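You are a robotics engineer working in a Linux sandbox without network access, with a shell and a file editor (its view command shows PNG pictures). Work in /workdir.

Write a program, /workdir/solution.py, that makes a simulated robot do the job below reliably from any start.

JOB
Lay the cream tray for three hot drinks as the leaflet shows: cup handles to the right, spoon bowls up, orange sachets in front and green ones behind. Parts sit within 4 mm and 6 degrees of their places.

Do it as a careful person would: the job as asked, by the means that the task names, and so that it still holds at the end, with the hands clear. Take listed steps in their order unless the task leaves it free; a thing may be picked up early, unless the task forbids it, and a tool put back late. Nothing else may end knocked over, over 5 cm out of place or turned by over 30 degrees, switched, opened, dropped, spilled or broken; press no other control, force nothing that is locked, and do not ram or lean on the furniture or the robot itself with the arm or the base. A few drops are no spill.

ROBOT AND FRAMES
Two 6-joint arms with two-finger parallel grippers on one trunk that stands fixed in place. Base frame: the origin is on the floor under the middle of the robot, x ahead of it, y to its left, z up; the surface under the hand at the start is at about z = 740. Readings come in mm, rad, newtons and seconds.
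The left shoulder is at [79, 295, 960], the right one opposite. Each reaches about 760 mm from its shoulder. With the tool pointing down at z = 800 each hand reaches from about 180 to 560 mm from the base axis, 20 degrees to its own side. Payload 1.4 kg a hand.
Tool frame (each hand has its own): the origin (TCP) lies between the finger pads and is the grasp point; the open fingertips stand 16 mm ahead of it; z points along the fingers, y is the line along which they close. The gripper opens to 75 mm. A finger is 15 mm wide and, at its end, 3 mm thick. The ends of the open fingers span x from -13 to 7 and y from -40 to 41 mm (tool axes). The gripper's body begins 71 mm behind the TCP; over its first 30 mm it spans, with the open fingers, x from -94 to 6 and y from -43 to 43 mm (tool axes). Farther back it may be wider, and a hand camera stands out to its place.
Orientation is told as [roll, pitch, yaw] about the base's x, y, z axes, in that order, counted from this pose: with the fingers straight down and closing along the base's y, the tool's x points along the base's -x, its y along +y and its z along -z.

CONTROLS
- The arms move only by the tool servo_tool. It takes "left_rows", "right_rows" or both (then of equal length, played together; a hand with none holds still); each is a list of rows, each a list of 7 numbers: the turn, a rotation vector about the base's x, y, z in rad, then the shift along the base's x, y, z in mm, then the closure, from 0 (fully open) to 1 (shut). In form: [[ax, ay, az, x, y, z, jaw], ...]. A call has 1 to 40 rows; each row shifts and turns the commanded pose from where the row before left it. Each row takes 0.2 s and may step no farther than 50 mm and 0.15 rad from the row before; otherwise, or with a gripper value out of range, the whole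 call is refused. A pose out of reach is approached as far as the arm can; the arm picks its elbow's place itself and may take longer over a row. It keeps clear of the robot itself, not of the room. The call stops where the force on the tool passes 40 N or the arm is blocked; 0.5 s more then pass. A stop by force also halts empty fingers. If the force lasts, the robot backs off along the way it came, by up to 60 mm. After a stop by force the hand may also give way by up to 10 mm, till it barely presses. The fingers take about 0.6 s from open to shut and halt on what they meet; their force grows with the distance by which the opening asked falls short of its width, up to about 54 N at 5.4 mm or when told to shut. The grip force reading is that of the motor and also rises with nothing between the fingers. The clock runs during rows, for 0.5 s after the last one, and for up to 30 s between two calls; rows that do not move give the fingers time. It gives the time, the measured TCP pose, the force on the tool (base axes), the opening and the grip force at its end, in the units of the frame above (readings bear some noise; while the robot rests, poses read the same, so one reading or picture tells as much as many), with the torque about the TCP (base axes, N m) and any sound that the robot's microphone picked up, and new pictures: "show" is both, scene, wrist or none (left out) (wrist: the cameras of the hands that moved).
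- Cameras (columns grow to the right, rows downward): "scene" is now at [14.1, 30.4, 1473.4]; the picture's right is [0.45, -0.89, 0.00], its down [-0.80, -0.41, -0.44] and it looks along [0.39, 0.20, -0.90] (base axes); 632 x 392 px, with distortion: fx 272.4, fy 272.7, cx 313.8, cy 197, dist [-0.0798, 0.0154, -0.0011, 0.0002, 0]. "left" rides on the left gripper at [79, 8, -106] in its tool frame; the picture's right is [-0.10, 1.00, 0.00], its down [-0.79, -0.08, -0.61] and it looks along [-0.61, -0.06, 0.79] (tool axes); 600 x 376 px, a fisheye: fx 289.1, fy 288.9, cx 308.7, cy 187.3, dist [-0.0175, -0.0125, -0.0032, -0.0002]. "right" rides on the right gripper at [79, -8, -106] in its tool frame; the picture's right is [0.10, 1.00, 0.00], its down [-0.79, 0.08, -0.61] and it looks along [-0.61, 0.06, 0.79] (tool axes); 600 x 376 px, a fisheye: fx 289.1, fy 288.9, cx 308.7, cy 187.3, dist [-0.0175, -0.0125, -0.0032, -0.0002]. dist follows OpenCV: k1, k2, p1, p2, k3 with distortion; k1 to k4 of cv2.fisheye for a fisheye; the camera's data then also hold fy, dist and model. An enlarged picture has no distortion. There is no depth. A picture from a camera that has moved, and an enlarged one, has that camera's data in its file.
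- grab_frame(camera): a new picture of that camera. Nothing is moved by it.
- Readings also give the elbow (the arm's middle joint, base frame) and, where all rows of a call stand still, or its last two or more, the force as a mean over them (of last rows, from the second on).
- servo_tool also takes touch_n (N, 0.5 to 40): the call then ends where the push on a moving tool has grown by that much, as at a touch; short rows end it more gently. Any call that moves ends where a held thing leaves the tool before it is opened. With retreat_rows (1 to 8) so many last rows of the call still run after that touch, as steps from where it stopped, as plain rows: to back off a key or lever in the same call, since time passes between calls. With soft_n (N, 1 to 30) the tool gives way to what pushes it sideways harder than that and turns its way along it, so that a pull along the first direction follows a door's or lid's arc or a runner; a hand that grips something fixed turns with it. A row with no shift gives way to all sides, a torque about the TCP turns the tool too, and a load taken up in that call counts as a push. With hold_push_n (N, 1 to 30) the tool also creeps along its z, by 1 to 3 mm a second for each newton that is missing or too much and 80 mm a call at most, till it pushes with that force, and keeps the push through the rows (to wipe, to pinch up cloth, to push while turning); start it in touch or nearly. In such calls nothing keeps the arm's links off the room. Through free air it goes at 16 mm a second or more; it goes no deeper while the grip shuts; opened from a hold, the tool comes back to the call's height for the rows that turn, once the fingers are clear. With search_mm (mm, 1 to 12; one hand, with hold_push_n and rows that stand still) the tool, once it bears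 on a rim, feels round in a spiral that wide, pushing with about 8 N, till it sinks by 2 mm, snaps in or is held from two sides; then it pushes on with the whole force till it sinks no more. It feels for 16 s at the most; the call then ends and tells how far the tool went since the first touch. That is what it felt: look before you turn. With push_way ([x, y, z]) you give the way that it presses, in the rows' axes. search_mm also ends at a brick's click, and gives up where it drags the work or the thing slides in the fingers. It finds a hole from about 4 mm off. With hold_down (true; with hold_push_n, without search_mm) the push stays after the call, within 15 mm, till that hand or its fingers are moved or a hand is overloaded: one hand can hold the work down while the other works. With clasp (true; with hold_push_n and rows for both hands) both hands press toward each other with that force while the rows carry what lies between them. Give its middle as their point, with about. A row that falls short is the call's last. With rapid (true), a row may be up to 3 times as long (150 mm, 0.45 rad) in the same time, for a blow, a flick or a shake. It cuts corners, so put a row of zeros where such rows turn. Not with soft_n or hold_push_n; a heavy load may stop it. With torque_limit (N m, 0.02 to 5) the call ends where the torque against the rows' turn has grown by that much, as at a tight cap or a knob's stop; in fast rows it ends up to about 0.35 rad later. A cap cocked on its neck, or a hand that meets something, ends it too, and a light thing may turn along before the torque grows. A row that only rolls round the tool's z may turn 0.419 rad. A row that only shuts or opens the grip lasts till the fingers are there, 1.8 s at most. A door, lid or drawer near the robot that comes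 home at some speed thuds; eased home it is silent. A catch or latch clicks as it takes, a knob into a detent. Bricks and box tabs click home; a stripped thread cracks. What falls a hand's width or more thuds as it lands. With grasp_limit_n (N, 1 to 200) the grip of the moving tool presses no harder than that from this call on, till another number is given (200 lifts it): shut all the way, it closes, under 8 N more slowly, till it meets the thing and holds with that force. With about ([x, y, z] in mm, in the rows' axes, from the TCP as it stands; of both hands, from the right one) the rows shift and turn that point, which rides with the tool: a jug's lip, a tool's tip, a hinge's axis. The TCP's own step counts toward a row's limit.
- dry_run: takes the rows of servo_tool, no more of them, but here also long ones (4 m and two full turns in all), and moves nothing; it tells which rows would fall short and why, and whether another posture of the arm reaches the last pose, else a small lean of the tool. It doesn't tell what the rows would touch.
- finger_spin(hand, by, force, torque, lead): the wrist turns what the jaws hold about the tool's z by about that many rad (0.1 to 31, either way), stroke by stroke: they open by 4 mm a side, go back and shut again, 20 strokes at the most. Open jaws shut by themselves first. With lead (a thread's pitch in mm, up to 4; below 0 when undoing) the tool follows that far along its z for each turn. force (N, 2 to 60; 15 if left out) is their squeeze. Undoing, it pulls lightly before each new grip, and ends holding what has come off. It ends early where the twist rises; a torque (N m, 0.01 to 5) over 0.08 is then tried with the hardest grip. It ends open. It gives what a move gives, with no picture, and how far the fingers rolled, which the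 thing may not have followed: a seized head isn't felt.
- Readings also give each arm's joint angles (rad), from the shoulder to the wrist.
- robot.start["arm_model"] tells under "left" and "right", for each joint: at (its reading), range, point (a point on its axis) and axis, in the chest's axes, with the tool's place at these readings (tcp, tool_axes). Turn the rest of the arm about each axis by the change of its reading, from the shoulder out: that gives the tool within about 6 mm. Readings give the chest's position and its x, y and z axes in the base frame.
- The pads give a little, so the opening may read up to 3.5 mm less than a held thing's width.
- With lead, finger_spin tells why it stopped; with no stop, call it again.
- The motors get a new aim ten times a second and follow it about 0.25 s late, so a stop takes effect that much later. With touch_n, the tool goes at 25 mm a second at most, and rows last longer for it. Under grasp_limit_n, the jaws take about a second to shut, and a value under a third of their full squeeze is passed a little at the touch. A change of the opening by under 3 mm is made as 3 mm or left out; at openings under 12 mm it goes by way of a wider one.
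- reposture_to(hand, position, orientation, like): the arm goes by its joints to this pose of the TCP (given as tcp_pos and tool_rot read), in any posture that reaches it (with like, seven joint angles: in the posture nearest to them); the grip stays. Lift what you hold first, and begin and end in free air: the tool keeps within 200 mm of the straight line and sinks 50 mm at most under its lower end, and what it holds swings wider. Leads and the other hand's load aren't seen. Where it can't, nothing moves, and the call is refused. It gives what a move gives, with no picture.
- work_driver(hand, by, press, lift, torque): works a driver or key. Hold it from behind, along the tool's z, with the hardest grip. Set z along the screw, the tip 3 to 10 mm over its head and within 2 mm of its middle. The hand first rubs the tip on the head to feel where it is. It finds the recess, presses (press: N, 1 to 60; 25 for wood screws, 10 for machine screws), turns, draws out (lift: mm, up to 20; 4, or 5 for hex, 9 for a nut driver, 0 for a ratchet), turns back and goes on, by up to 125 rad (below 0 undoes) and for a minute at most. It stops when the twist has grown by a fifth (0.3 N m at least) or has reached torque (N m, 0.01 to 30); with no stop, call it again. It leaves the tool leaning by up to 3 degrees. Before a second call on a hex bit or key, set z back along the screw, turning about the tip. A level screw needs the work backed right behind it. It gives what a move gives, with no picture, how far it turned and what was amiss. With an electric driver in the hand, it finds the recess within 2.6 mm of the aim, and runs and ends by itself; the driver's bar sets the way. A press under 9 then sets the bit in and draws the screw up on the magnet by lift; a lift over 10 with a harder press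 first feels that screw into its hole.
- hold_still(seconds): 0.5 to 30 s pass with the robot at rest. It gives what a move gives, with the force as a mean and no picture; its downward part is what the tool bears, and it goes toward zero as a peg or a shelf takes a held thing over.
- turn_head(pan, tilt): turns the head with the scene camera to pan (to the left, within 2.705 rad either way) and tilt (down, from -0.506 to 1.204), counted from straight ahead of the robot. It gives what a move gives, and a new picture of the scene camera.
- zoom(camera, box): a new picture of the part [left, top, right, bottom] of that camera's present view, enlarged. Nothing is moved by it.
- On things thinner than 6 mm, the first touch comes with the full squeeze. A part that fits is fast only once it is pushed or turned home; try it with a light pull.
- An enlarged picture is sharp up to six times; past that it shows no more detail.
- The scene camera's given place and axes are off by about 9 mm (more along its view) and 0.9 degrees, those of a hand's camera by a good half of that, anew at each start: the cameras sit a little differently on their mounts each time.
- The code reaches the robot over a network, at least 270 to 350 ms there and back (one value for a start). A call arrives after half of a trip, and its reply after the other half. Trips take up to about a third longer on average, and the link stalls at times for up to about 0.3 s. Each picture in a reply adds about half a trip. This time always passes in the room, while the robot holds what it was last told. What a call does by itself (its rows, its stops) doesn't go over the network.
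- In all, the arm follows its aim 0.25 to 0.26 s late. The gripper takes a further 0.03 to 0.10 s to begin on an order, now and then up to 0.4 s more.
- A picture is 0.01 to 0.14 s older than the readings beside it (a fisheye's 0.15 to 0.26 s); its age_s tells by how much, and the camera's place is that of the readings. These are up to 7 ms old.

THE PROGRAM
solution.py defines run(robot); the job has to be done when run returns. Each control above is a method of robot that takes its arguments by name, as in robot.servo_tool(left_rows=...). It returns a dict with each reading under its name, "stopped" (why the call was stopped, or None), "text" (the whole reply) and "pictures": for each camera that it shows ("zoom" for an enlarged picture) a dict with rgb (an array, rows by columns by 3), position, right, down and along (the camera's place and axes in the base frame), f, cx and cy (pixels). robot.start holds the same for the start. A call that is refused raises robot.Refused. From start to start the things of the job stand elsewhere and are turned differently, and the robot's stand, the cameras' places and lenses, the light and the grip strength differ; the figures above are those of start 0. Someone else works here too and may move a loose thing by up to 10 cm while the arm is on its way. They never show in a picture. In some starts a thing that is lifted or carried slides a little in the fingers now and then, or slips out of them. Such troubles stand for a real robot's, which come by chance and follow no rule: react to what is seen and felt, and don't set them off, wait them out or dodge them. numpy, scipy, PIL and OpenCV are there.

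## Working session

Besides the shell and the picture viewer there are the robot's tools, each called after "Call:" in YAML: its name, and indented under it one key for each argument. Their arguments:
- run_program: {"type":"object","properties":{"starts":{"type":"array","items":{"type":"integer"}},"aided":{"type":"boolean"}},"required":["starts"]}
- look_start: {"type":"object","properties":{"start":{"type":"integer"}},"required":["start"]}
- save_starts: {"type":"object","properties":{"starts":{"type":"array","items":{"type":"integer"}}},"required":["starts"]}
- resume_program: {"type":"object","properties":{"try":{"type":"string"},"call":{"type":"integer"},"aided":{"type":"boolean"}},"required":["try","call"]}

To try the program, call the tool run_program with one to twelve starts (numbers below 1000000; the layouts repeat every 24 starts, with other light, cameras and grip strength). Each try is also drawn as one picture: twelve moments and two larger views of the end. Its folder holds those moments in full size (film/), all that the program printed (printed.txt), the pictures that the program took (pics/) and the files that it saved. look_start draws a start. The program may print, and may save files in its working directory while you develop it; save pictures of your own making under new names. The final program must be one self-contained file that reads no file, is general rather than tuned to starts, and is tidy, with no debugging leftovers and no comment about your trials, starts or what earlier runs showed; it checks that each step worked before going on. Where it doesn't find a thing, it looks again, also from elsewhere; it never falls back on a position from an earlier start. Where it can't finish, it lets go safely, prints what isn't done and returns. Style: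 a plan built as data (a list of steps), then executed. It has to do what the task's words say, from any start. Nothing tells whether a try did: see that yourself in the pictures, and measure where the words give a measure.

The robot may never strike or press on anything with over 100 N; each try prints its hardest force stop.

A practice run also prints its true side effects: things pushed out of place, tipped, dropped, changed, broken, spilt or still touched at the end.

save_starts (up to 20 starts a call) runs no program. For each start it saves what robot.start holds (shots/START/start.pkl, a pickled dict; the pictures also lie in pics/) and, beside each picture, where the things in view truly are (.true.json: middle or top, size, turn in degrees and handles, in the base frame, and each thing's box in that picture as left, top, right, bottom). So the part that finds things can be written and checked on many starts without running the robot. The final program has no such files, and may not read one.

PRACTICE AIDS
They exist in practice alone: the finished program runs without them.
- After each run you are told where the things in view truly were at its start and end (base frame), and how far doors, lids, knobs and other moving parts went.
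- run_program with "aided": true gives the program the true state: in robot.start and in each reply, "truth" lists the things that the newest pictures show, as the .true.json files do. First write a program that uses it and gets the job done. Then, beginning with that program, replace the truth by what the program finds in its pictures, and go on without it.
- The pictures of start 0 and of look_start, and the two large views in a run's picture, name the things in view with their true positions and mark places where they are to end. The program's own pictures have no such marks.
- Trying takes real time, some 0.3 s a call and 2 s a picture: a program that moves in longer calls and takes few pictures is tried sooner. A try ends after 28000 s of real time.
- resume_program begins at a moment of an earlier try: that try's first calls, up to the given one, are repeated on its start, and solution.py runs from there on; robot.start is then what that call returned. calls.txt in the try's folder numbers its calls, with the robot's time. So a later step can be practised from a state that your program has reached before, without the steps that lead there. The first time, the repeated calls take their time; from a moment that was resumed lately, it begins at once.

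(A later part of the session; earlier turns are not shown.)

```bash
cd /workdir; cat src/d_shapes.py
```

```text
# ------------------------------------------------------------------ shapes
# Each shape has its origin under the middle of its foot, with z up.

TABLE, MAT = 740.0, 749.0
FINGERTIP = 15.5


@dataclass(eq=False)
class Solid:
    """A box, or a cylinder about its z axis."""
    frame: np.ndarray
    half: np.ndarray
    round: bool = False

    def moved(self, T):
        return Solid(T @ self.frame, self.half, self.round)

    def distance(self, points):
        p = np.abs(apply(inverse(self.frame), points))
        d = p - self.half
        if self.round:
            d = np.stack([np.hypot(p[..., 0], p[..., 1]) - self.half[0], d[..., 2]], -1)
        return np.linalg.norm(np.maximum(d, 0), axis=-1) + np.minimum(d.max(-1), 0)

    def hides(self, points, eye, margin=0.0):
        local, half = inverse(self.frame), self.half + margin
        p = apply(local, points)
        d = apply(local, eye) - p + 1e-7
        near, far = np.sort([(-half - p) / d, (half - p) / d], axis=0)
        near, far = near.max(-1), far.min(-1)
        if self.round:
            length = (d[:, :2] ** 2).sum(1)
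            middle = -(p * d)[:, :2].sum(1) / length
            chord = np.sqrt(np.maximum(middle ** 2 - ((p[:, :2] ** 2).sum(1) - half[0] ** 2) / length, 0))
            near, far = np.maximum(near, middle - chord), np.minimum(far, middle + chord)
        return (far > near) & (far > 0) & (near < 1)

    def skin(self):
        """Points all over the surface."""
        axes = [np.linspace(-h, h, int(h / 7) + 2) for h in self.half]
        if self.round:
            points = np.vstack([circle(self.half[0], z, int(self.half[0] / 2) + 6)[0] for z in axes[2]])
        else:
            points = np.array(list(product(*axes)))
        return apply(self.frame, points)


def block(x, y, half_x, half_y, bottom, top):
    return Solid(shift(x, y, (bottom + top) / 2), np.array([half_x, half_y, (top - bottom) / 2]))


def drum(radius, bottom, top, x=0.0, y=0.0):
    return Solid(shift(x, y, (bottom + top) / 2), np.array([radius, radius, (top - bottom) / 2]), True)


def facing(eye, at, normal):
    """Cosine between a surface's normal and the way to the eye."""
    return (unit(eye - at) * normal).sum(-1)


def circle(radius, z, count):
    """Points, tangents and radial directions of a level circle."""
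    a = np.linspace(0, 2 * np.pi, count, endpoint=False)
    radial = np.c_[np.cos(a), np.sin(a), np.zeros(count)]
    return radius * radial + z * Z, radial[:, [1, 0, 2]] * [-1, 1, 0], radial


def ring(radius, z, way, kind, weight=1.0, count=40):
    at, along, radial = circle(radius, z, count)
    return Edges.of(at, along, way * radial, kind, weight)


def segment(a, b, out, kind, weight=1.0, count=8):
    a, b = np.asarray(a, float), np.asarray(b, float)
    return Edges.of(a + ((np.arange(count) + 0.5) / count)[:, None] * (b - a), unit(b - a), out, kind, weight)


def rectangle(centre, half, z):
    """The four sides of a level rectangle: both ends, the outward direction and the half length."""
    for out, along, a, b in ((X, Y, *half), (-X, Y, *half), (Y, X, *half[::-1]), (-Y, X, *half[::-1])):
        middle = np.array([*centre, z]) + out * a
        yield middle - along * b, middle + along * b, out, b


def turned_outline(profile, eye, kind, count=48):
    """The silhouette of a convex turned body, whose profile (radius, z) runs from bottom to top."""
    profile = np.array(profile, float)
    slopes = [(0, -1)] + [unit([dz, -dr]) for dr, dz in np.diff(profile, axis=0)] + [(0, 1)]
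    parts = []
    for (radius, z), below, above in zip(profile, slopes, slopes[1:]):
        at, along, radial = circle(radius, z, count)
        first, second = (n[0] * radial + n[1] * Z for n in (below, above))
        parts.append(Edges.of(at, along, unit(first + second), kind)[facing(eye, at, first) * facing(eye, at, second) < 0])
    for (r0, z0), (r1, z1) in zip(profile, profile[1:]):
        cosine = (r0 + (r1 - r0) / (z1 - z0) * (eye[2] - z0)) / max(norm(eye[:2]), 1e-6)
        for way in (1, -1) if abs(cosine) < 1 else ():
            angle = np.arctan2(eye[1], eye[0]) + way * np.arccos(cosine)
            out = np.array([np.cos(angle), np.sin(angle), 0])
            steps = int((z1 - z0) / 5 * np.sqrt(1 - unit(eye - z0 * Z)[2] ** 2)) + 1
            parts.append(segment(r0 * out + z0 * Z, r1 * out + z1 * Z, out, kind, 1, steps))
    return Edges.join(parts)


def hull_outline(points, eye, kind, spacing):
    """The silhouette of the convex hull of these points."""
    sight = unit(points.mean(0) - eye)
    plane = np.linalg.svd(sight[None])[2][1:]
    flat = (points - eye) @ plane.T / ((points - eye) @ sight)[:, None] * norm(points.mean(0) - eye)
    order = cv2.convexHull(flat.astype(np.float32), returnPoints=False).ravel()
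    order = np.r_[order, order[0]]
    marks = np.r_[0, np.cumsum(np.linalg.norm(np.diff(flat[order], axis=0), axis=1))]
    s = np.linspace(0, marks[-1], int(marks[-1] / spacing) + 4, endpoint=False)
    at, before, after = (np.array([np.interp(s + d, marks[:-1], c, period=marks[-1]) for c in points[order[:-1]].T]).T
                         for d in (0, -0.5, 0.5))
    out = unit(np.cross(after - before, sight))
    return Edges.of(at, unit(after - before), out * np.sign((out * (at - points.mean(0))).sum(1, keepdims=True)), kind)


def near_side(edges, eye):
    return edges[facing(eye, edges.at, unit(edges.at * [1, 1, 0])) > 0.1]


def from_above(edges, eye):
    """The edges of a mouth tell nothing to an eye that sees it edge on."""
    return edges[facing(eye, edges.at, Z) > 0.2]


def band_outline(inner, outer, bottom, top, eye, kind, count=32):
    """The outer and inner silhouettes of a low ring."""
    parts = []
    for radius, way in ((outer, 1), (inner, -1)):
        at, along, radial = circle(radius, bottom, count)
        away = facing(eye, at, way * radial) < 0
        parts.append(Edges.of(at + np.outer(away, Z) * (top - bottom), along, way * radial, kind, np.where(away, 1, .5)))
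    return Edges.join(parts)


def block_outline(half, bottom, top, eye, kind):
    """The top edges of a block, and the lower and upright ones of its silhouette."""
    parts = []
    for a, b, out, length in rectangle((0, 0), half, top):
        parts.append(segment(a, b, out, kind, 1, int(length / 5)))
        if facing(eye, a, out) > 0.1:
            parts.append(segment(a + (bottom - top) * Z, b + (bottom - top) * Z, out, kind, 0.3, int(length / 10)))
    for sx, sy in product((1, -1), repeat=2):
        corner = np.array([sx * half[0], sy * half[1], 0])
        if facing(eye, corner, sx * X) * facing(eye, corner, sy * Y) < 0:
            parts.append(segment(corner, corner + top * Z, unit([sx, sy, 0]), kind, 1, 5))
    return Edges.join(parts)


def slot_places(x, y):
    """The six slots of a sachet rack, from the front to the back, left before right."""
    return [(x + 27.0 * row, y + 35.0 * column) for row in (-1, 0, 1) for column in (1, -1)]


def slot_edges(x, y, half, z, kind):
    return Edges.join([segment(a, b, -out, kind, 1, 7 if length > 20 else 2) for centre in slot_places(x, y)
                       for a, b, out, length in rectangle(centre, half, z)])


def pinch(azimuth, lean):
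    """A tool that closes level. Its camera looks toward the azimuth, and its fingers lean that way."""
    return turn(Z, azimuth) @ turn(Y, -lean) @ DOWN


def tip_at(point, tool):
    """The tool, so turned, with the middle between its fingertips at the point."""
    return pose(point) @ tool @ shift(z=-FINGERTIP)


def rim_grasps(inner, outer, height, depth, flare, leans):
    """Grasps with one finger on each side of a round wall, which flares outward by so many degrees."""
    corners = np.array([(-46, 0, -31), (-15, 0, 3), (-5.5, 0, FINGERTIP), (6.5, 0, FINGERTIP), (6.5, 0, -31)])
    finger, grasps = np.vstack([np.linspace(a, b, 50) for a, b in zip(corners, corners[1:])]), []
    for way, lean in product((90, -90), leans):
        outline = apply(pinch(0, lean), finger)
        lowest = outline[:, 2].min()
        deep = next(d for d in np.arange(depth, 0, -0.5) if np.ptp(outline[outline[:, 2] < lowest + d, 0]) < 28)
        chord = outline[outline[:, 2] < lowest + deep, 0]
        radius = (outer + np.sqrt(inner ** 2 - np.ptp(chord) ** 2 / 4)) / 2
        wall = shift(radius, 0, height) @ turn(Y, flare) @ turn(Z, way)
        grasps.append(wall @ shift(-(chord.min() + chord.max()) / 2, 0, -deep - lowest) @ pinch(0, lean))
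    return grasps


def all_round(grasps):
    return [turn(Z, azimuth) @ grasp for grasp in grasps for azimuth in range(0, 360, 15)]


class Shape:
    solids = []
    grasps = []             # tool poses in its frame
    width, gap, squeeze = 0.0, 0.0, 0.0         # where it is gripped; how far the fingers open; newtons
    depth = 0.0             # how far the fingers go along it
    lift = 35.0             # how far it has to be lifted to be clear of all that stands round it
    wall = 0.0              # how far a thing that stands in it has to be lifted at least
    rise = 0.0              # how far the hand goes up as it lets go, to keep its lower finger clear
    leans = [([0], [0])]    # the styles of lifting it: heights, and how far it leans to the robot there to spare the reach
    slant = 0.0             # how far its foot is set forward for each degree that it leans in its place
    awkwardness = 0.0       # the cost of each grasp as such
    full = False            # whether it would spill
    play = (1.0, 0.5, 1.2, 0.8, 1.2, 1.0)       # how far it may shift and turn in the fingers, in tool axes
    period = 0.0            # the turn after which it looks the same again; 0 if it is round
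    rests = [[shift(z=-3)], [shift(z=-5) @ turn(axis, 15) for axis in (X, -X, Y, -Y)]]    # looked for in these, in turn
    samples = 50            # how many edge points that takes
    tips = True             # whether it is small enough to stand tilted on the mat's edge
    flat = False            # whether it is thin: it lies flat between the fingers, and may lean where it stands
    slim = False            # whether the fingers come and go along their own length, and it can pass from hand to hand
    twists = (0,)           # the angles by which the closing fingers can turn it where it stands
    drift = (0.4, 0.4, 0.3, 0.2, 0.2, 0.8)      # how far a fitted pose is still doubted at the next look
    settling = (2, 2, 0.3, 0.7, 0.7, 8)         # how far it may have moved in its place
    wobbles = []            # the turns there, if any, that a fit would not find by itself

    def __init__(self):
        self.skin = np.vstack([solid.skin() for solid in self.solids])
        self.middle = (self.skin.min(0) + self.skin.max(0)) / 2 * Z
        self.grasps = np.array(self.grasps)
        self.radius = np.linalg.norm(self.skin - self.middle, axis=1).max()

    def body(self, eye, colour):
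        raise NotImplementedError

    def turnable(self, grasps):
        """Which of these grasps can twist it."""
        return np.zeros(len(grasps), bool)

    def marks(self, eye, colour):
        """The edges that tell the turn of a round body."""
        return None

    def edges(self, eye, colour):
        return Edges.join([part for part in (self.body(eye, colour), self.marks(eye, colour)) if part is not None])


class Furniture(Shape):
    """The large things that stand level and are not carried."""
    rests = [[turn(Z, yaw) for yaw in yaws] for yaws in ((-5, 0, 5), (-20, -15, -10, 10, 15, 20))]
    period, tips, drift = 180.0, False, (0.5, 0.5, 0.2, 0.05, 0.05, 0.3)


class Tray(Furniture):
    FLOOR = 4.6
    SAUCER_RINGS = {"red": (-61.7, 128.0), "green": (-61.7, 0.0), "blue": (-61.7, -128.0)}
    HOLDER_RING = (72.3, 148.7)
    JAR_RINGS = {"white": (75.3, -92.15), "yellow": (75.3, -158.15)}
    RINGS = ([(*at, 32.5, 35.5, 2.1) for at in SAUCER_RINGS.values()] + [(*HOLDER_RING, 37.6, 40.2, 6.2)]
             + [(*at, 28.6, 31.4, 6.1) for at in JAR_RINGS.values()])
    RACK, RACK_HALF, RACK_TOP = (72.3, 21.0), (43.8, 71.9), 38.0
    rests, samples = [[turn(Z, yaw) for yaw in yaws] for yaws in ((-3, 0, 3), (-12, -9, -6, 6, 9, 12))], 90

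    def __init__(self):
        self.rack = block(*self.RACK, *self.RACK_HALF, 0, self.RACK_TOP)
        self.solids = ([self.rack, block(0, 0, 129.6, 199.8, -5, self.FLOOR - 1)]
                       + [block(127.1 * s, 0, 2.5, 199.8, 0, 19.7) for s in (1, -1)]
                       + [block(0, 197.3 * s, 129.6, 2.5, 0, 19.7) for s in (1, -1)]
                       + [drum(outer, 0, self.FLOOR + height, x, y) for x, y, _, outer, height in self.RINGS])
        super().__init__()

    def body(self, eye, colour):
        parts = [slot_edges(*self.RACK, (7.55, 32.5), self.RACK_TOP, BRIGHT)]
        for x, y, inner, outer, height in self.RINGS:
            parts.append(band_outline(inner, outer, self.FLOOR, self.FLOOR + height, eye - [x, y, 0], DARK).moved(shift(x, y)))
        for a, b, out, _ in rectangle(self.RACK, self.RACK_HALF, self.RACK_TOP):
            front = facing(eye, a, out) > 0
            drop = (self.FLOOR - self.RACK_TOP) * Z * front
            parts.append(segment(a + drop, b + drop, out, DARK, .5 if front else 1, 16))
        for a, b, out, _ in rectangle((0, 0), (127.6, 197.8), 17.7):
            rim = segment(0.93 * a + 0.07 * b, 0.07 * a + 0.93 * b, out, BRIGHT, 0.7, 30)
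            bulge = unit(np.cross(rim.along, eye - rim.at))
            rim.at = rim.at + 2.0 * bulge * np.sign(bulge @ out)[:, None]
            parts.append(rim[facing(eye, rim.at, out) < 0.05])
        edges = Edges.join(parts)
        return edges[~self.rack.hides(edges.at, eye, -0.5)]


class SachetBox(Furniture):
    FLOOR, TOP = 4.0, 37.8
    solids = [block(0, 0, 44.1, 71.8, 0, TOP)]

    def body(self, eye, colour):
        return Edges.join([block_outline((44.1, 71.8), 1.8, self.TOP, eye, colour),
                           slot_edges(0, 0, (7.94, 32.65), self.TOP, ANY)])


class FullSachetBox(SachetBox):
    """The box as it looks with all six sachets in it."""
    samples = 90

    def body(self, eye, colour):
        places = [shift(x, y, self.FLOOR) for x, y in slot_places(0, 0)]
        edges = Edges.join([super().body(eye, colour)]
                           + [SACHET.body(apply(inverse(T), eye), ANY).moved(T) for T in places])
        blocks = self.solids + [SACHET.solids[0].moved(T) for T in places]
        return edges[~np.any([solid.hides(edges.at + 6 * unit(eye - edges.at), eye) for solid in blocks], axis=0)]


class SpoonStand(Furniture):
    FLOOR, TOP, HOLES = 4.0, 45.5, (-42.0, 0.0, 42.0)
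    solids = [block(0, 0, 60.2, 16.9, 0, TOP)]

    def body(self, eye, colour):
        return Edges.join([block_outline((60.2, 16.9), 0.5, self.TOP, eye, ANY)]
                          + [ring(5.55, self.TOP, 1, DARK, 1, 10).moved(shift(x)) for x in self.HOLES])


class Leaflet(Furniture):
    SHEET = turn(Y, 28)
    solids = [block(12, 0, 16, 213, 0, 300).moved(SHEET), block(85, 0, 70, 213, 0, 100)]
    rests = [[upright(0, 0, TABLE - MAT, yaw) for yaw in range(-21, 22, 3)]]

    def body(self, eye, colour):
        sides = [segment(a, b, out, BRIGHT if out[0] else ANY, 1, 20)
                 for a, b, out, _ in rectangle((148.5, 0), (148.5, 210), 0)]
        return Edges.join(sides).moved(self.SHEET @ turn(Y, -90))


class Sachet(Shape):
    HEIGHT = 82.0
    solids = [block(0, 0, 3.5, 30, 0, HEIGHT)]
    grasps = [turn(Z, way) @ shift(offset, 0, height) @ pinch(0, lean) for way in (90, -90)
              for lean in range(-60, 71, 5) for offset, height in ((0, 69), (-11, 70), (11, 70), (-18, 72))]
    width, gap, squeeze, depth, lift = 7.0, 17.0, 10.0, 30.0, 92.0
    leans = [([54, 84], [0, 12]), ([0, 30, 92], [0, 10, 14]), ([0, 30, 92], [2.5, 12, 17])]
    awkwardness = np.array([(grasp[1, 3] / 14) ** 2 for grasp in grasps])
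    play, drift = (1.5, 0.2, 1.5, 0.3, 2.0, 0.4), (0.4, 0.4, 0.1, 0.2, 0.4, 0.4)
    period, flat, slant = 180.0, True, -0.4
    settling, wobbles = (2, 2, 0.3, 0.7, 2, 3), [turn(Y, 4), turn(Y, -4)]

    def body(self, eye, colour):
        face, openness = np.sign(eye[0]) * 3.0, abs(unit(eye - 49 * Z)[0])
        parts = [segment((0, -28, 82.5), (0, 28, 82.5), Z, colour, 1, 14), segment((0, -28, 0), (0, 28, 0), -Z, ANY, 0.5, 10)]
        z = np.arange(2.0, 82.0, 4.0)
        for s in (1, -1):
            at = np.c_[0 * z, s * (27.8 + 2.2 * (z / 41 - 1) ** 2), z]
            parts.append(Edges.of(at, Z, s * Y, np.where(z > 49, colour, ANY), np.where(z > 49, 1, 0.5)))
        parts += [segment((face, -16, 49.3), (face, 16, 49.3), -Z, colour, 0.5, 8),
                  ring(9.5, 0, 1, colour, 0.5, 12).moved(shift(face, 0, 36.3) @ turn(Y, 90))]
        return Edges.join(parts)[:None if openness > 0.25 else 0]       # edge on, its bulge hides its seams


class Spoon(Shape):
    """The hollow of its bowl faces along -x."""
    HEIGHT = 122.0
    BOWL = np.vstack([(x, 0, 105) + circle(size, 0, 32)[0][:, [2, 0, 1]] * (0, 11.5, 17)
                      for x, size in ((-2.3, 1), (-1.2, 1), (1.0, 0.72), (2.4, 0.3))])
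    HANDLE = np.array([(x, s * y, z) for x, s in product((-1.6, 1.6), (1, -1))
                       for y, z in ((2.0, 0), (4.0, 2), (4.8, 6), (4.5, 40), (2.7, 89))])
    solids = [block(0, 0, 2, 5, 0, 88), block(0, 0, 3, 11.5, 88, HEIGHT)]
    width, gap, squeeze, depth, lift = 5.0, 16.0, 15.0, 22.0, 52.0
    leans = [([54, 84], [0, 7]), ([0, 22, 50, 82], [0, 3, 7, 11]), ([0, 22, 50, 82], [2.5, 6, 10, 15])]
    play, drift = (1.5, 0.5, 1.5, 1.0, 3.0, 2.0), (0.4, 0.4, 0.1, 0.6, 0.6, 2.0)
    period, flat, slim, slant, twists = 360.0, True, True, 0.4, (0, 15, -15, 30, -30)
    settling = (0.7, 0.7, 0.3, 2, 2, 4)
    wobbles = [turn(axis, 3.5) for axis in (X, -X, Y, -Y)] + [turn(Z, yaw) for yaw in (15, -15, 30, -30, 50, -50, 80, -80)]

    def __init__(self):
        def grasps(ways, heights, leans):
            return [turn(Z, way) @ tip_at((8 * np.sin(lean * DEG), 0, height - 8 * np.cos(lean * DEG)), pinch(0, lean))
                    for way, height, lean in product(ways, heights, leans)]
        hand = hand_spheres(3.2, 0)
        on_handle = grasps((90, -90, 0, 180), (58, 66, 74), (-105, -90, -75, -60, -50, -40, 75, 90, 105))
        self.grasps = grasps((90, -90), [106], range(-90, 91, 10)) + [
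            grasp for grasp in on_handle if (cdist(self.BOWL, apply(grasp, hand[:, :3])) - hand[:, 3]).min() > 3]
        super().__init__()

    def turnable(self, grasps):
        return (np.abs(grasps[:, 0, 1]) > 0.9) & (grasps[:, 2, 3] < 88)

    def body(self, eye, colour):
        bowl, handle = hull_outline(self.BOWL, eye, ANY, 3.0), hull_outline(self.HANDLE, eye, ANY, 4.0)
        behind_bowl = block(0, 0, 2.3, 9, 89, 120).hides(handle.at, eye)
        return Edges.join([bowl[bowl.at[:, 2] > 89], handle[(handle.at[:, 2] < 87) & ~behind_bowl]])


class Holder(Shape):
    FLOOR, HEIGHT, TUBE_TOP = 3.0, 72.0, 55.8
    TUBES = [turn(Z, azimuth) @ shift(19.0) for azimuth in (0, -120, 120)]
    solids = [drum(36, 0, HEIGHT)]
    grasps = all_round(rim_grasps(32.8, 36, HEIGHT, 12, 0, range(-40, 71, 10)))
    width, gap, squeeze, depth, wall = 5.5, 18.0, 25.0, 13.0, 82.0
    period, drift, wobbles = 120.0, (0.4, 0.4, 0.3, 0.2, 0.2, 2.0), [turn(Z, 8), turn(Z, -8)]

    def body(self, eye, colour):
        outer, inner = turned_outline([(36, 68), (36, 72)], eye, DARK), band_outline(32.8, 36, 68, 72, eye, DARK, 48)[48:]
        return Edges.join([near_side(ring(35.2, 1, 1, colour), eye), turned_outline([(35.3, 1), (35.3, 10)], eye, colour, 0),
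                           turned_outline([(35.0, 10), (35.0, 66)], eye, colour, 0), outer[outer.at[:, 2] > 71],
                           from_above(inner, eye)])

    def marks(self, eye, colour):
        parts = []
        for tube in self.TUBES:
            near = apply(inverse(tube), eye)
            parts += [part.moved(tube) for part in (
                ring(9.4, self.TUBE_TOP, 1, ANY, 1, 28), near_side(ring(8.4, self.TUBE_TOP, -1, BRIGHT, 1, 28), near),
                turned_outline([(9.4, 30), (9.4, self.TUBE_TOP)], near, DARK, 0))]
        edges = Edges.join(parts)
        mouth = edges.at + (eye - edges.at) * (self.HEIGHT - edges.at[:, 2:]) / (eye[2] - edges.at[:, 2:])
        behind = [drum(9.0, 0, self.TUBE_TOP - 0.5).moved(tube).hides(edges.at, eye) for tube in self.TUBES]
        return edges[(np.hypot(mouth[:, 0], mouth[:, 1]) < 32) & ~np.any(behind, axis=0)]


class Jar(Shape):
    HEIGHT = 50.5
    solids = [drum(27.15, 0, HEIGHT)]
    grasps = all_round([shift(z=37) @ pinch(0, lean) @ shift(z=-3) for lean in range(-20, 51, 10)])
    width, gap, squeeze, depth = 54.2, 67.0, 20.0, 28.0
    full = True

    def body(self, eye, colour):
        mouth = Edges.join([near_side(ring(27.0, self.HEIGHT, 1, BRIGHT), eye), ring(23.4, self.HEIGHT, -1, BRIGHT)])
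        return Edges.join([turned_outline([(26.8, 1), (27.0, self.HEIGHT)], eye, colour), from_above(mouth, eye)])


class Lid(Shape):
    SEAT, HEIGHT = 6.7, 31.0
    solids = [drum(28.5, 0, 14), drum(8, 14, HEIGHT)]
    grasps = all_round([tip_at((5 * np.sin(lean * DEG), 0, 17 + 5 * abs(np.sin(lean * DEG))), pinch(0, lean))
                        for lean in range(-20, 41, 10)])
    width, gap, squeeze, depth = 16.0, 32.0, 15.0, 15.0

    def body(self, eye, colour):
        disc = ring(27.2, 9.8, 1, colour, 1, 48)
        disc.kind = np.where(facing(eye, disc.at, disc.out) > 0.3, BRIGHT, colour)
        return Edges.join([disc[~self.solids[1].hides(disc.at, eye, 1)], ring(6, 31, 1, ANY, 0.3, 12),
                           turned_outline([(8, 17), (8, 28)], eye, ANY, 0)])


class Saucer(Shape):
    WELL, HEIGHT = 4.7, 20.4
    solids = [drum(54.6, 12, HEIGHT), drum(45, 0, 12)]
    grasps = all_round([shift(54.6, 0, 19.4) @ turn(Y, 55) @ turn(Z, way) @ tip_at((-2.5 + 0.17 * lean, 0, -14 + 0.08 * lean), pinch(0, lean))
                        for way in (90, -90) for lean in (0, 12, 24)])
    width, gap, squeeze, depth, rise = 3.0, 12.5, 30.0, 14.0, 5.0

    def body(self, eye, colour):
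        return turned_outline([(30, 1), (54.6, 18.9), (54.6, self.HEIGHT)], eye, colour, 72)


class Cup(Shape):
    HEIGHT = 52.7
    PROFILE = [(19.5, 0), (25, 8), (29.6, 15), (32.5, 25), (34.6, 38), (36.08, HEIGHT)]
    HANDLE = np.array([(36, 0, 44), (42, 0, 45.2), (48, 0, 45), (52.5, 0, 42.7), (55, 0, 39), (55.3, 0, 34.5), (54, 0, 30),
                       (47, 0, 25.5), (40, 0, 22.3), (34, 0, 19.8)], float)
    solids = [drum(36.1, 20, HEIGHT), drum(32, 0, 20), block(46, 0, 13, 3.5, 18, 49)]
    grasps = [grasp for grasp in all_round(rim_grasps(32.6, 36.1, HEIGHT, 17, 5, range(-10, 51, 10))) if grasp[0, 3] < 18]
    width, gap, squeeze, depth = 5.5, 20.0, 30.0, 18.0
    period, wobbles = 360.0, [turn(Z, 8), turn(Z, -8)]

    def body(self, eye, colour):
        mouth = ring(32.56, self.HEIGHT, -1, colour, 1, 48)
        return Edges.join([turned_outline(self.PROFILE, eye, colour), from_above(mouth, eye)])

    def marks(self, eye, colour):
        at = np.vstack([self.HANDLE[:-1] + share * np.diff(self.HANDLE, axis=0) for share in (0.25, 0.75)])
        along = unit(np.vstack([np.diff(self.HANDLE, axis=0)] * 2))
        out = unit(np.cross(along, eye - at))
        edges = Edges.join([Edges.of(at + 3.5 * way * out, along, way * out, ANY) for way in (1, -1)])
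        return edges[~drum(36.5, 15, self.HEIGHT).hides(edges.at, eye)]


class Fingers(Shape):
    """The outline of both fingers as the hand's camera sees it, in the tool frame."""

    def __init__(self, width):
        self.width = width

    def body(self, eye, colour):
        parts = []
        for s in (1, -1):
            def edge(a, b, out, count):
                return segment(*([x, s * (self.width / 2 + y), z] for x, y, z in (a, b)), out, DARK, 1, count)
            parts += [edge((6, 2.96, 13), (6, 7.5, -12.4), s * Y, 14), edge((6, 7.5, -12.4), (6, 23.4, -50.6), s * Y, 20),
                      edge((6, 23.4, -53), (6, 23.4, -63), s * Y, 5), edge((6, .8, 14.3), (6, 2, 14.3), Z, 3)]
            if self.width > 35:
                parts += [edge((5, .23, 15), (-5, .23, 15), -s * Y, 5), edge((-6, .23, 14), (-15, -.1, 3), -s * Y, 6),
                          edge((-15, -.1, 3), (-46, 2, -31), -s * Y, 14)]
        return Edges.join(parts)


TRAY, BOX, FULL_BOX, STAND, LEAFLET = Tray(), SachetBox(), FullSachetBox(), SpoonStand(), Leaflet()
SACHET, SPOON, HOLDER, JAR, LID, SAUCER, CUP = Sachet(), Spoon(), Holder(), Jar(), Lid(), Saucer(), Cup()
```

```bash
cd /workdir; cat src/f_plan.py
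```

```text
# ------------------------------------------------------------------ choosing grasps and ways

TRUNK = drum(70, 860, 1600, -20, 0)
HOVER, ROOMY = 24.0, 20.0
MEETING_SPOTS = [(x, y, MAT + z) for x in (340, 400) for y in (-90, -30, 30, 90) for z in (170, 230)]
MEETING_TURNS = Rotation.from_euler("ZYZ", list(product(range(0, 360, 20), range(10, 100, 20), range(0, 360, 20))),
                                    degrees=True).as_matrix()


@dataclass(eq=False)
class Place:
    """Where a thing is to stand: on what, at which pose in that one's frame, and under how high a rim."""
    support: Thing
    pose: np.ndarray
    rim: float = 0.0
    lift: float = 35.0      # how far above it the thing is clear of all that stands round it
    period: float = 0.0     # the turn after which it is right again; 0 if any turn is
    lead: float = 0.0       # the turn that the support lacks, and is to be given by the thing that goes into it

    def poses(self):
        return self.support.pose @ self.pose @ np.array([turn(Z, yaw) for yaw in np.arange(0, 360, self.period or 15.0)])

    def error(self, thing):
        """By how many mm and degrees the thing is off."""
        T = inverse(self.support.pose @ self.pose) @ thing.pose
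        twist = abs(wrap(yaw_of(T), self.period)) if self.period else 0.0
        return norm(apply(T, thing.shape.middle) - thing.shape.middle), float(np.hypot(tilt_of(T), twist))

    def holds(self, thing):
        """Whether the thing stands here, however badly."""
        return self.error(thing)[0] < 14

    def receive(self, thing):
        """A thing that is let go here comes to stand at a known height, unless it hangs on the rim."""
        frame = self.support.pose @ self.pose
        T = inverse(frame) @ thing.pose
        if thing.shape.flat:
            thing.put(frame @ turn(Z, yaw_of(T)), (1.5, 1.5, 0.3, 3, 3, 4), self.support)
        else:
            thing.put(thing.pose, (1.5, 1.5, 1.5, 2, 2, 2), self.support)

    def seat(self, thing):
        """A thing that is seen to stand flat here is at a known height."""
        frame = self.support.pose @ self.pose
        T = inverse(frame) @ thing.pose
        if not thing.shape.flat and tilt_of(T) < 3 and abs(T[2, 3]) < 2.5:
            thing.put(frame @ upright(*T[:2, 3], 0, yaw_of(T)), (0.5, 0.5, 0.1, 0.1, 0.1, 2), self.support)


@dataclass(eq=False)
class Move:
    """One arm takes a thing with this grasp, and the thing goes to the goal, if need be through the other hand."""
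    cost: float
    thing: Thing
    arm: Arm = None
    grasp: np.ndarray = None
    goal: Place = None
    passed: bool = False
    final: bool = False

    def __lt__(self, other):
        return self.cost < other.cost


class Room:
    """The solids and spheres that a moving arm has to keep clear of."""

    def __init__(self, solids, spheres=np.zeros((0, 4)), floor=MAT):
        self.solids, self.spheres, self.floor = solids, spheres, floor

    def clearance(self, spheres):
        """The least gap for each set of spheres (..., n, 4), up to ROOMY mm."""
        flat = spheres.reshape(-1, 4)
        centres, gaps = flat[:, :3], np.minimum(flat[:, 2] - flat[:, 3] - self.floor, ROOMY)
        lows, highs = (centres - flat[:, 3:]).T.copy(), (centres + flat[:, 3:]).T.copy()
        for solid in self.solids:
            reach, near = np.abs(solid.frame[:3, :3]) @ solid.half + ROOMY, slice(None)
            for axis, middle in enumerate(solid.frame[:3, 3]):
                within = (lows[axis, near] < middle + reach[axis]) & (highs[axis, near] > middle - reach[axis])
                near = near[within] if axis else np.flatnonzero(within)
            gaps[near] = np.minimum(gaps[near], solid.distance(centres[near]) - flat[near, 3])
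        if len(self.spheres):
            gaps = np.minimum(gaps, (cdist(centres, self.spheres[:, :3]) - self.spheres[:, 3]).min(1) - flat[:, 3])
        return gaps.reshape(spheres.shape[:-1]).min(-1)


def padded_hand(arm, width):
    """The hand's spheres, grown by what is doubtful about their places: more, the farther from the fingertips."""
    spheres = hand_spheres(width, arm.side)
    spheres[:, 3] += np.clip(-spheres[:, 2] / 25 - 0.5, 0, 4)
    return spheres


def padded_arm(arm, tools):
    return arm.chain.spheres(arm.chain.joints(tools))[..., 1:, :] + [0, 0, 0, 6]


def strain(q):
    """The cost of postures: it grows toward the joints' limits, at last steeply, and is endless beyond them."""
    slack = np.minimum(q - LIMITS[:, 0], LIMITS[:, 1] - q)
    cost = sum(weight * np.maximum(1 - slack / zone, 0) ** 2
               for weight, zone in ((2.5, [.3, .3, .45, .19, .6, .33]), (14, [.1, .1, .16, .07, .1, .07]))).sum(-1)
    return np.where(slack.min(-1) > 0, cost, np.inf)


def crowding(gap):
    return np.where(gap > -1.5, (np.maximum(9 - gap, 0) / 3.2) ** 2 + 3 * np.maximum(2 - gap, 0) ** 2, np.inf)


def raised(tools, height):
    return shift(z=height) @ tools


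def leaned(tools, pivots, degrees):
    return pose(pivots) @ turn(Y, -degrees) @ pose(-pivots) @ tools


def lifted(shape, tools, foot, height, style=0):
    """The tools that have lifted a thing, in this style, off this point."""
    return raised(leaned(tools, foot, np.interp(height, *shape.leans[style])), height)


def backed_off(shape, tools, distance, style=0):
    """The tools moved back out of a grasp: upward, as far as that lies in the plane of the fingers."""
    closing = tools[..., :3, 1]
    way = -tools[..., :3, 2] if shape.slim else unit(Z - closing * closing[..., 2:])
    lean = np.interp(distance, *shape.leans[style]) - shape.leans[style][1][0]
    return pose(way * distance) @ leaned(tools, apply(tools, FINGERTIP * Z), lean)


def beside(giver, grasp, taker, shape):
    """The cost of each of the taker's grasps beside the giver's hand."""
    room = Room([], moved_spheres(grasp, padded_hand(giver, shape.gap)), -np.inf)
    hands = moved_spheres(np.array([shape.grasps, shape.grasps @ shift(z=-30)]), padded_hand(taker, shape.gap))
    return crowding(0.7 * room.clearance(hands).min(0) - 4)


@cache
def pairings(giver, taker, shape):
    return np.array([beside(giver, grasp, taker, shape) for grasp in shape.grasps])


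class Planner:
    def __init__(self, world):
        self.world, self.shunned = world, defaultdict(float)

    def room(self, but, floor=MAT, arm=None):
        return Room([TRUNK, *self.world.solids(but)], *([arm.spheres()] if arm else []), floor=floor)

    def costs(self, arm, thing, tools, foot, lift, rise, rooms):
        """For each style, the cost of lifting the thing so high and of the open hand's way to or from it.

        `rooms` hold what the hand has to keep clear of with the thing and without it.
        """
        shape, flat = thing.shape, tools.reshape(-1, 4, 4)
        _, first, index = np.unique(np.round(flat.reshape(-1, 16) + 0.0013, 2), axis=0, return_index=True, return_inverse=True)
        flat, depth = flat[first], shape.depth
        costs = np.full((len(shape.leans), len(flat)), np.inf)
        for style in range(len(costs)):
            holding = np.array([lifted(shape, flat, foot, height, style) for height in np.linspace(0, lift, 4)])
            free = np.array([backed_off(shape, raised(holding[0], rise), distance, style)
                             for distance in (0, depth / 2, depth, depth + HOVER)])
            cost = strain(arm.angles(np.vstack([holding, free]))).max(0) + 2 * style
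            cost += (np.arccos(np.clip(-flat[:, 2, 2], -1, 1)) / (35 * DEG)) ** 2
            usable = np.flatnonzero(cost < costs.min(0))
            if len(usable):
                gaps = [rooms[0].clearance(moved_spheres(holding[:, usable], padded_hand(arm, shape.width))),
                        rooms[1].clearance(moved_spheres(free[:, usable], padded_hand(arm, shape.gap))),
                        rooms[0].clearance(padded_arm(arm, holding[::3, usable]))]
                costs[style, usable] = cost[usable] + crowding(np.vstack(gaps).min(0))
        return costs[:, index.ravel()].reshape(len(costs), *tools.shape[:-2])

    def taking(self, arm, thing, grasps):
        """Costs by the style, the twist and the grasp."""
        shape, T = thing.shape, thing.pose
        floor = min(MAT, apply(T, shape.skin)[:, 2].min() + 18 * np.sin(tilt_of(T) * DEG))
        twists = np.array(shape.twists[:None if tilt_of(T) < 8 else 1])[:, None]
        tools = T @ np.array([turn(Z, twist) for twist in twists])[:, None] @ grasps
        twisting = np.where(shape.turnable(grasps) | (twists == 0), (twists / 20) ** 2, np.inf)
        rooms = self.room(self.world.load(thing), floor), self.room([thing], floor)
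        return self.costs(arm, thing, tools, T[:3, 3], thing.lift, 0.0, rooms) + twisting

    def leaving(self, arm, thing, place, grasps):
        """Costs by the style, the place's turn and the grasp."""
        poses, shape, room = place.poses(), thing.shape, self.room(self.world.load(thing))
        return self.costs(arm, thing, poses[:, None] @ grasps, poses[0, :3, 3], place.lift, shape.rise, (room, room))

    def shun(self, move):
        """Make grasps like the one of a move that went wrong dearer."""
        likeness = np.trace(move.thing.shape.grasps[:, :3, :3] @ move.grasp[:3, :3].T, axis1=1, axis2=2)
        self.shunned[move.arm, move.thing] += 3 * np.exp(4 * (likeness - 3))

    def route(self, thing, place, stations):
        """The next move: straight to the place if that goes well, else to a station or through the other hand."""
        arms, grasps, awkwardness = self.world.arms, thing.shape.grasps, thing.shape.awkwardness
        first = np.array([self.taking(arm, thing, grasps).min((0, 1)) + awkwardness + self.shunned[arm, thing] for arm in arms])
        last = np.array([self.leaving(arm, thing, place, grasps).min((0, 1)) for arm in arms])
        goals, ends = [place], [last]
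        for station in stations if (first + last).min() > 9 else ():
            there = np.full((len(station.poses()), *first.shape), np.inf)
            for i, usable in enumerate(np.isfinite(np.minimum(first, last)) | thing.shape.slim):
                if usable.any():
                    there[:, i, usable] = self.leaving(arms[i], thing, station, grasps[usable]).min(0)
            for k, costs in enumerate(there):
                turned = replace(station, pose=station.pose @ turn(Z, k * station.period), period=360)
                goals.append(turned if station.period else station)
                ends.append(costs + (12 if thing.shape.slim else 5) + (costs + last + awkwardness).min())
        ends = np.array(ends)
        goal, i, k = np.unravel_index((first + ends).argmin(), ends.shape)
        best = Move((first + ends).min(), thing, arms[i], grasps[k], goals[goal])
        for i, (giver, taker) in enumerate((arms, arms[::-1]) if thing.shape.slim and best.cost > 9 else ()):
            onward = ends[:, 1 - i].min(0)
            bounds = first[i] + (onward + pairings(giver, taker, thing.shape)).min(1) + 4
            for k in np.argsort(bounds)[:8]:
                if bounds[k] < best.cost:
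                    cost, j, _ = self.meeting(giver, grasps[k], taker, thing, onward)
                    best = min(best, Move(first[i, k] + cost + 4, thing, giver, grasps[k], goals[ends[:, 1 - i, j].argmin()], True))
        return best

    def meeting(self, giver, grasp, taker, thing, costs):
        """The cost, the number of the taker's grasp and the thing's pose in the air for the best way to pass it on."""
        shape, eye, room = thing.shape, self.world.scene.pose[:3, 3], self.room([thing])
        costs = costs + beside(giver, grasp, taker, shape)
        poses = np.array([pose(spot) @ pose(np.zeros((len(MEETING_TURNS), 3)), MEETING_TURNS) @ pose(-shape.middle)
                          for spot in MEETING_SPOTS]).reshape(-1, 4, 4)

        def effort(arm, tools):
            tools = np.array([tools, tools @ shift(z=-shape.depth - HOVER)])
            return 0.5 * strain(arm.angles(tools)).max(0) + (1 + tools[0, :, 2, 2]) ** 2
        given = effort(giver, poses @ grasp) + 2 * (1 - np.abs((unit(eye - poses[:, :3, 3]) * poses[:, :3, 0]).sum(1)))
        poses, given = poses[np.isfinite(given)], given[np.isfinite(given)]
        best = np.inf, 0, None
        for k in np.argsort(costs)[:5]:
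            total = costs[k] + given + effort(taker, poses @ shape.grasps[k])
            for i in np.argsort(total)[:40]:
                if total[i] < best[0]:
                    tools = poses[i] @ grasp, poses[i] @ shape.grasps[k]
                    links = [padded_arm(arm, T) for arm, T in zip((giver, taker), tools)]
                    hands = [moved_spheres(T, padded_hand(arm, shape.gap)) for arm, T in zip((giver, taker), tools)]
                    if min(room.clearance(np.vstack(links + hands) + [0, 0, 0, 10]), Room([], hands[1]).clearance(links[0]),
                           Room([], np.vstack([links[0], hands[0]])).clearance(links[1])) >= ROOMY:
                        hidden = shaded(apply(poses[i], shape.skin), eye, np.vstack(links + hands)).mean()
                        best = min(best, (total[i] + 3 * hidden, k, poses[i]), key=lambda b: b[0])
        return best

    def gauge(self, arm, margin=ROOMY):
        """A function that tells for tool poses how clear the arm is with what it holds, up to the margin."""
        load = self.world.load(arm.held)
        room = self.room(load, arm=self.world.other(arm))
        skins = [np.pad(apply(inverse(arm.tool) @ thing.pose, thing.shape.skin), ((0, 0), (0, 1))) for thing in load]
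        hand = np.vstack([padded_hand(arm, arm.width), *skins]) + [0, 0, 0, margin - ROOMY]
        return lambda tools: np.minimum(room.clearance(moved_spheres(tools, hand)), room.clearance(padded_arm(arm, tools)))

    def way(self, arm, goal, margin=ROOMY):
        """Angles through which the arm can swing to these, clear of everything."""
        gauge = self.gauge(arm, margin)

        def clearance(q):
            tools = arm.tool_at(q)
            gap = gauge(tools)
            if arm.held and arm.held.shape.full:
                gap = np.where((tools @ arm.grip)[..., 2, 2] > np.cos(24 * DEG), gap, -np.inf)
            return gap, tools[..., :3, 3]

        nodes = np.array([arm.q, goal, *self.waypoints(arm, arm.q), *self.waypoints(arm, goal)])
        nodes = np.vstack([nodes[:2], nodes[2:][np.isfinite(strain(nodes[2:]))]])
        gaps, _ = clearance(nodes)
        keep = (gaps >= ROOMY) | (np.arange(len(nodes)) < 2)
        nodes, gaps = nodes[keep], gaps[keep]
        lengths = cdist(nodes * [1, 1, 1, .5, .5, .3], nodes * [1, 1, 1, .5, .5, .3]) + 0.25

        def passable(i, j):
            q = nodes[i] + np.linspace(0, 1, int(14 * lengths[i, j]) + 5)[:, None] * (nodes[j] - nodes[i])
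            gap, at = clearance(q)
            ends = [gaps[k] - 2 + 0.12 * np.linalg.norm(at - at[end], axis=1) for k, end in ((i, 0), (j, -1))]
            return (gap >= np.minimum(ROOMY - 2, np.minimum(*ends))).all()

        queue, reached = [(0.0, 0.0, [0])], set()
        while queue:
            _, length, path = heappop(queue)
            if path[-1] in reached or len(path) > 1 and not passable(*path[-2:]):
                continue
            if path[-1] == 1:
                return nodes[path[1:]]
            reached.add(path[-1])
            for j in set(range(len(nodes))) - reached:
                further = length + lengths[path[-1], j]
                heappush(queue, (further + (j != 1) * lengths[j, 1], further, path + [j]))
        raise NoWay(f"no free way for the {arm.name} arm")

    @staticmethod
    def waypoints(arm, q):
        """Postures above, behind and beside this one."""
        tool = arm.tool_at(q)
        out = unit((tool[:3, 3] - [60, 300 * arm.side, 0]) * [1, 1, 0])
        poses = [pose(up * Z - back * out) @ tool for up, back in
                 ((25, 0), (50, 0), (90, 0), (140, 0), (40, 30), (80, 50), (130, 70), (180, 120), (110, -60), (0, 50))]
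        poses += [tool @ shift(z=-back) for back in (40, 90)]
        high = [np.r_[q[0] + swerve, shoulder, elbow, wrist, yaw, q[5]] for swerve in (-0.4, 0, 0.4)
                for shoulder, elbow, wrist, yaw in ((.25, 1.55, 1.34, 1.57), (.45, 1.25, 1.3, 1.57), (.1, 1.6, .9, q[4]))]
        return [*arm.angles(np.array(poses)), *high]
```

```bash
cd /workdir; cat src/g_skills.py
```

```text
# ------------------------------------------------------------------ taking and leaving things

VIEWPOINTS = (((0, 0), 0, 0), ((0, 0), 10, -60), ((0, -40), 0, 60), ((0, 60), 25, 30), ((20, -60), 25, -20), ((0, 0), 35, 60))
LOOKOUTS = list(product((300, 520), (-380, -130, 160, 420, 680)))


class Hands:
    """The skills. Each checks its own outcome and raises Trouble if that is not as planned."""

    def __init__(self, world):
        self.world, self.planner = world, Planner(world)

    def travel(self, arm, q, margin=ROOMY):
        arm.swing(self.planner.way(arm, q, margin))

    def park(self, arm):
        """Take an empty hand out of the head camera's way."""
        if not arm.parked and not arm.held:
            self.travel(arm, PARKED[arm.name])

    def view_from_above(self, arm, point, lean, roll, margin=ROOMY):
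        """Take the hand to where its camera sees the point, and return the picture; None if there is no such place."""
        heading = np.arctan2(point[1] - 300 * arm.side, point[0] - 60) / DEG
        tool = turn(Z, heading) @ turn(Y, -lean) @ turn(Z, roll) @ DOWN
        camera = tool @ arm.mount
        sight = camera[:3, :3] @ [0, -np.sin(15 * DEG), np.cos(15 * DEG)]
        tools = np.array([pose(point - distance * sight - camera[:3, 3] + up * Z) @ tool
                          for distance in (300, 340, 380) for up in (0, 40)])
        tools = tools[np.isfinite(strain(arm.angles(tools))) & (self.planner.gauge(arm, ROOMY + 25)(tools) >= ROOMY)]
        if len(tools):
            self.travel(arm, arm.angles(tools[0]), margin)
            return self.world.hand_view(arm)
        return None

    def calibrate(self, arm):
        """Look at the tray from several postures, to learn where the hand truly is."""
        looks = 0
        for (x, y), lean, roll in VIEWPOINTS:
            point = apply(self.world.tray.pose, (x, y + 45 * (arm.side - 1), 0))
            view = self.view_from_above(arm, point, lean, roll, ROOMY + 25 * (looks < 2))
            if view and self.world.look_at_fingers(view) and not self.world.look(arm, view=view):
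                self.world.balance(view)
                looks += 1
        self.park(arm)
        if looks < 2:
            raise Trouble(f"the {arm.name} hand does not see the tray")

    def look_about(self, thing):
        """Look for a lost thing with the hands' cameras, nearest to where it was first."""
        for spot in sorted(LOOKOUTS, key=lambda spot: norm(spot - thing.last[:2, 3])):
            arm = self.world.arms[int(spot[1] < 0)]
            if thing.lost and not arm.held:
                self.park(self.world.other(arm))
                view = self.view_from_above(arm, np.array([*spot, MAT]), 5, 0, ROOMY + 25)
                if view:
                    self.world.search(thing, [view], np.add(spot, [[-150, -190], [150, 190]]))
        for arm in self.world.arms:
            self.park(arm)

    def watch(self, arm, things=(), near=None, both=False, strict=True):
        """Look with the hand's camera, or with the head's too; what stands near a point helps to place the hand."""
        world = self.world
        near = things[0].middle if near is None else near
        others = [t for t in world.things if t not in (*things, arm.held, world.tray) and t.shape is not LEAFLET]
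        helpers = sorted((t for t in others if norm(t.middle - near) < 170), key=lambda t: norm(t.middle - near))[:5]
        missed = world.look(arm, things, helpers, [world.zoom(near, 165)] if both else [])
        if missed and strict:
            raise Trouble(f"the {missed[0].name} is not where it should be")

    def approach(self, arm, thing, grasp, style=0, both=False):
        """Bring the open fingers round the thing, looking on the way."""
        shape = thing.shape

        def target(distance):
            return backed_off(shape, lifted(shape, thing.pose @ grasp, thing.pose[:3, 3], 0, style), distance, style)
        things = [thing, *([thing.support] if thing.support not in (None, self.world.tray) else [])]
        arm.open_to(shape.gap)
        self.travel(arm, arm.angles(target(shape.depth + HOVER)))
        self.watch(arm, things, both=True)
        arm.step(target(shape.depth + 14))
        self.watch(arm, things, both=both)
        note("  approach", arm.miss(target(shape.depth + 14)))
        arm.creep(target, shape.depth + 14, shape.depth + 3, 6)
        arm.settle(target(shape.depth + 3), within=1.5)
        arm.creep(target, shape.depth + 3, 0, 7)
        self.watch(arm, things)
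        arm.settle(target(0), within=0.9)
        note("  at", arm.miss(target(0)), arm.force)

    def take(self, arm, thing, grasp):
        """Shut the fingers; they turn and centre the thing between them."""
        arm.squeeze(thing.shape.squeeze)
        note("  width", arm.width)
        if not max(thing.shape.width - 4.5, 0.4) < arm.width < thing.shape.width + 4:
            raise Trouble(f"the {arm.name} hand did not get the {thing.name}")
        slip = difference(inverse(arm.tool) @ thing.pose @ grasp, np.eye(4)) * SLIDING
        thing.put(thing.pose, thing.shape.play)
        arm.held, arm.held_width = thing, arm.width
        arm.grip = arm.first_grip = nudged(np.eye(4), slip) @ inverse(grasp)
        arm.update()

    def pick(self, arm, thing, grasp):
        costs = self.planner.taking(arm, thing, grasp[None])[..., 0]
        style, chosen = np.unravel_index(costs.argmin(), costs.shape)
        shape, twist, lift = thing.shape, turn(Z, thing.shape.twists[chosen]), thing.lift
        self.approach(arm, thing, twist @ grasp, style)
        thing.pose = lifted(shape, thing.pose @ twist, thing.pose[:3, 3], 0, style)
        self.take(arm, thing, grasp)
        foot = thing.pose[:3, 3]
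        start, clear = leaned(arm.tool, foot, -shape.leans[style][1][0]), min(lift, 55 if shape.slim else 40)
        for low, high, stride in ((0, clear, 10), (clear, lift, 26))[:1 + (clear < lift)]:
            arm.creep(lambda height: lifted(shape, start, foot, height, style), low, high, stride, arm.grip[:3, 3])
        self.watch(arm, near=thing.middle)

    def hand_over(self, giver, place):
        """Pass the held thing to the other hand, which is returned."""
        thing, taker = giver.held, self.world.other(giver)
        onward = self.planner.leaving(taker, thing, place, thing.shape.grasps).min((0, 1))
        cost, chosen, meeting = self.planner.meeting(giver, inverse(giver.grip), taker, thing, onward)
        note("  meeting", cost)
        if not np.isfinite(cost):
            raise Trouble(f"the hands cannot pass the {thing.name}")
        grasp = thing.shape.grasps[chosen]
        self.travel(giver, giver.angles(meeting @ inverse(giver.grip)))
        self.watch(giver, near=thing.middle, both=True)
        thing.put(thing.pose, (2, 2, 2, 1, 1, 1))
        giver.held = None
        try:
            self.approach(taker, thing, grasp, both=True)
            self.take(taker, thing, grasp)
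        finally:
            giver.held = thing
        self.release(giver)
        self.watch(taker, near=thing.middle, both=True)
        with suppress(NoWay):       # if the taker is in the way, the giver waits where it is
            self.park(giver)
        return taker

    def put(self, arm, place, anyhow=False):
        """Set the held thing down at the place; `anyhow`, also if it cannot be seen or does not go in."""
        thing, shape, foot = arm.held, arm.held.shape, arm.grip[:3, 3]
        costs = self.planner.leaving(arm, thing, place, inverse(arm.grip)[None])[..., 0]
        note("  put cost", costs.min(), costs.min(1))
        if not np.isfinite(costs.min()):
            raise Trouble(f"the {thing.name} cannot be put down with this grip")
        style, chosen = np.unravel_index(costs.argmin(), costs.shape)
        high, low, edge = place.rim + 16, place.rim + 7, place.rim + 2.5

        def target(height):
            seat = shift(shape.slant * shape.leans[style][1][0]) @ place.poses()[chosen]
            return lifted(shape, seat @ inverse(arm.grip), seat[:3, 3], height, style)

        def miss(height):
            return arm.miss(target(height), arm.grip[:3, 3])

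        def watch(height, things=(), both=True):
            self.watch(arm, things, thing.middle, both, not anyhow)
            note("  lower", height, miss(height), arm.force, place)

        def line_up():
            arm.step(target(high + 4))
            arm.step(target(high))
            arm.creep(target, high, low, 5, foot)
            watch(low)
            if norm(miss(low)[3:]) > 2.0:
                arm.step(target(low))
            arm.creep(target, low, edge, 3, foot)
            arm.settle(target(edge), foot)
            note("  at rim", miss(edge))

        def descend():
            marks = np.linspace(edge, 3, int(place.rim / 6) + 2)
            for upper, lower in zip(marks, marks[1:]):
                arm.creep(target, upper, lower, 6, foot, (0.4, 0.4, 0.3))
                if miss(lower)[2] < (-4 if arm.force[2] > 5 else -12):
                    return
            if shape.flat:
                arm.settle(target(3), foot)
            if not shape.slim:      # pressing on a slim thing would swing its foot aside
                arm.creep(target, 3, -2, 6, foot, (0.4, 0.4, 0))
        self.travel(arm, arm.angles(target(place.lift)))
        watch(place.lift, [place.support] * (place.support is not self.world.tray))
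        for last in (False, False, True):
            line_up()
            descend()
            watch(0, both=False)
            down = -miss(0)[2] < max(2.2, place.rim / 3)
            true = shape.slim or norm(miss(0)[:2]) < 2.2 and (shape.flat or place.error(thing)[1] < 3.2)
            if down and (true or last) or anyhow and last:
                break
            arm.creep(target, -miss(0)[2], high, 12, foot)
        else:
            raise Trouble(f"the {thing.name} does not go down into its place")
        if abs(place.lead) > 1.5:
            axis = place.support.pose
            arm.settle(axis @ turn(Z, 1.8 * np.clip(place.lead, -8, 8)) @ inverse(axis) @ target(3), foot)
            note("  lead", place.lead)
        self.release(arm, style)
        place.receive(thing)
        self.watch(arm, [thing], both=True)
        place.seat(thing)
        note("placed", place, thing)

    def let_down(self, arm):
        """The last resort: lower the held thing until it bears on something, and let it go."""
        thing = arm.held
        height = apply(thing.pose, thing.shape.skin)[:, 2].min() - TABLE
        with suppress(Trouble):
            arm.follow([shift(z=-height) @ arm.command], 5, touch_n=12)
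        if arm.held:
            self.release(arm)

    def release(self, arm, style=0):
        """Open the fingers and back them off: straight, if the arm reaches."""
        shape, start = arm.held.shape, raised(arm.tool, arm.held.shape.rise)
        arm.held = None
        arm.open_to(shape.gap, shape.rise)
        straight = [distance for distance in shape.depth + np.arange(4, HOVER + 1, 4)
                    if strain(arm.angles(backed_off(shape, start, distance))) < 5]
        arm.creep(lambda distance: backed_off(shape, start, distance, 0 if straight else style), 0,
                  max(straight, default=shape.depth + HOVER), 9)
        note("  released", max(straight, default=0) - shape.depth)

    def withdraw(self, arm, shape):
        """Get the hand, with what it holds, out of a tight spot."""
        arm.play_rows([])
        if arm.parked:
            return
        if not arm.held and arm.width < shape.gap - 2:
            arm.open_to(shape.gap)
        start, distances, options = arm.tool, np.arange(0, 111, 5.0), []

        def target(distance, style):
            if arm.held:
                return lifted(shape, start, apply(start, arm.grip[:3, 3]), distance, style)
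            return backed_off(shape, start, distance, style)
        for style in range(len(shape.leans[:2])):
            tools = np.array([target(distance, style) for distance in distances])
            gaps = self.planner.gauge(arm)(tools)
            usable = np.isfinite(strain(arm.angles(tools))) & (gaps > min(gaps[0], 0) - 6 - 20 * bool(arm.held))
            merits = np.minimum(gaps, 15) - np.abs(distances - 50) / 20 - style
            options += [(merits[i], distances[i], style) for i in range(len(distances)) if usable[1:i + 1].all()]
        _, distance, style = max(options)
        arm.creep(lambda d: target(d, style), 0, distance, 10, gain=(0.3, 0.3, 0))
```

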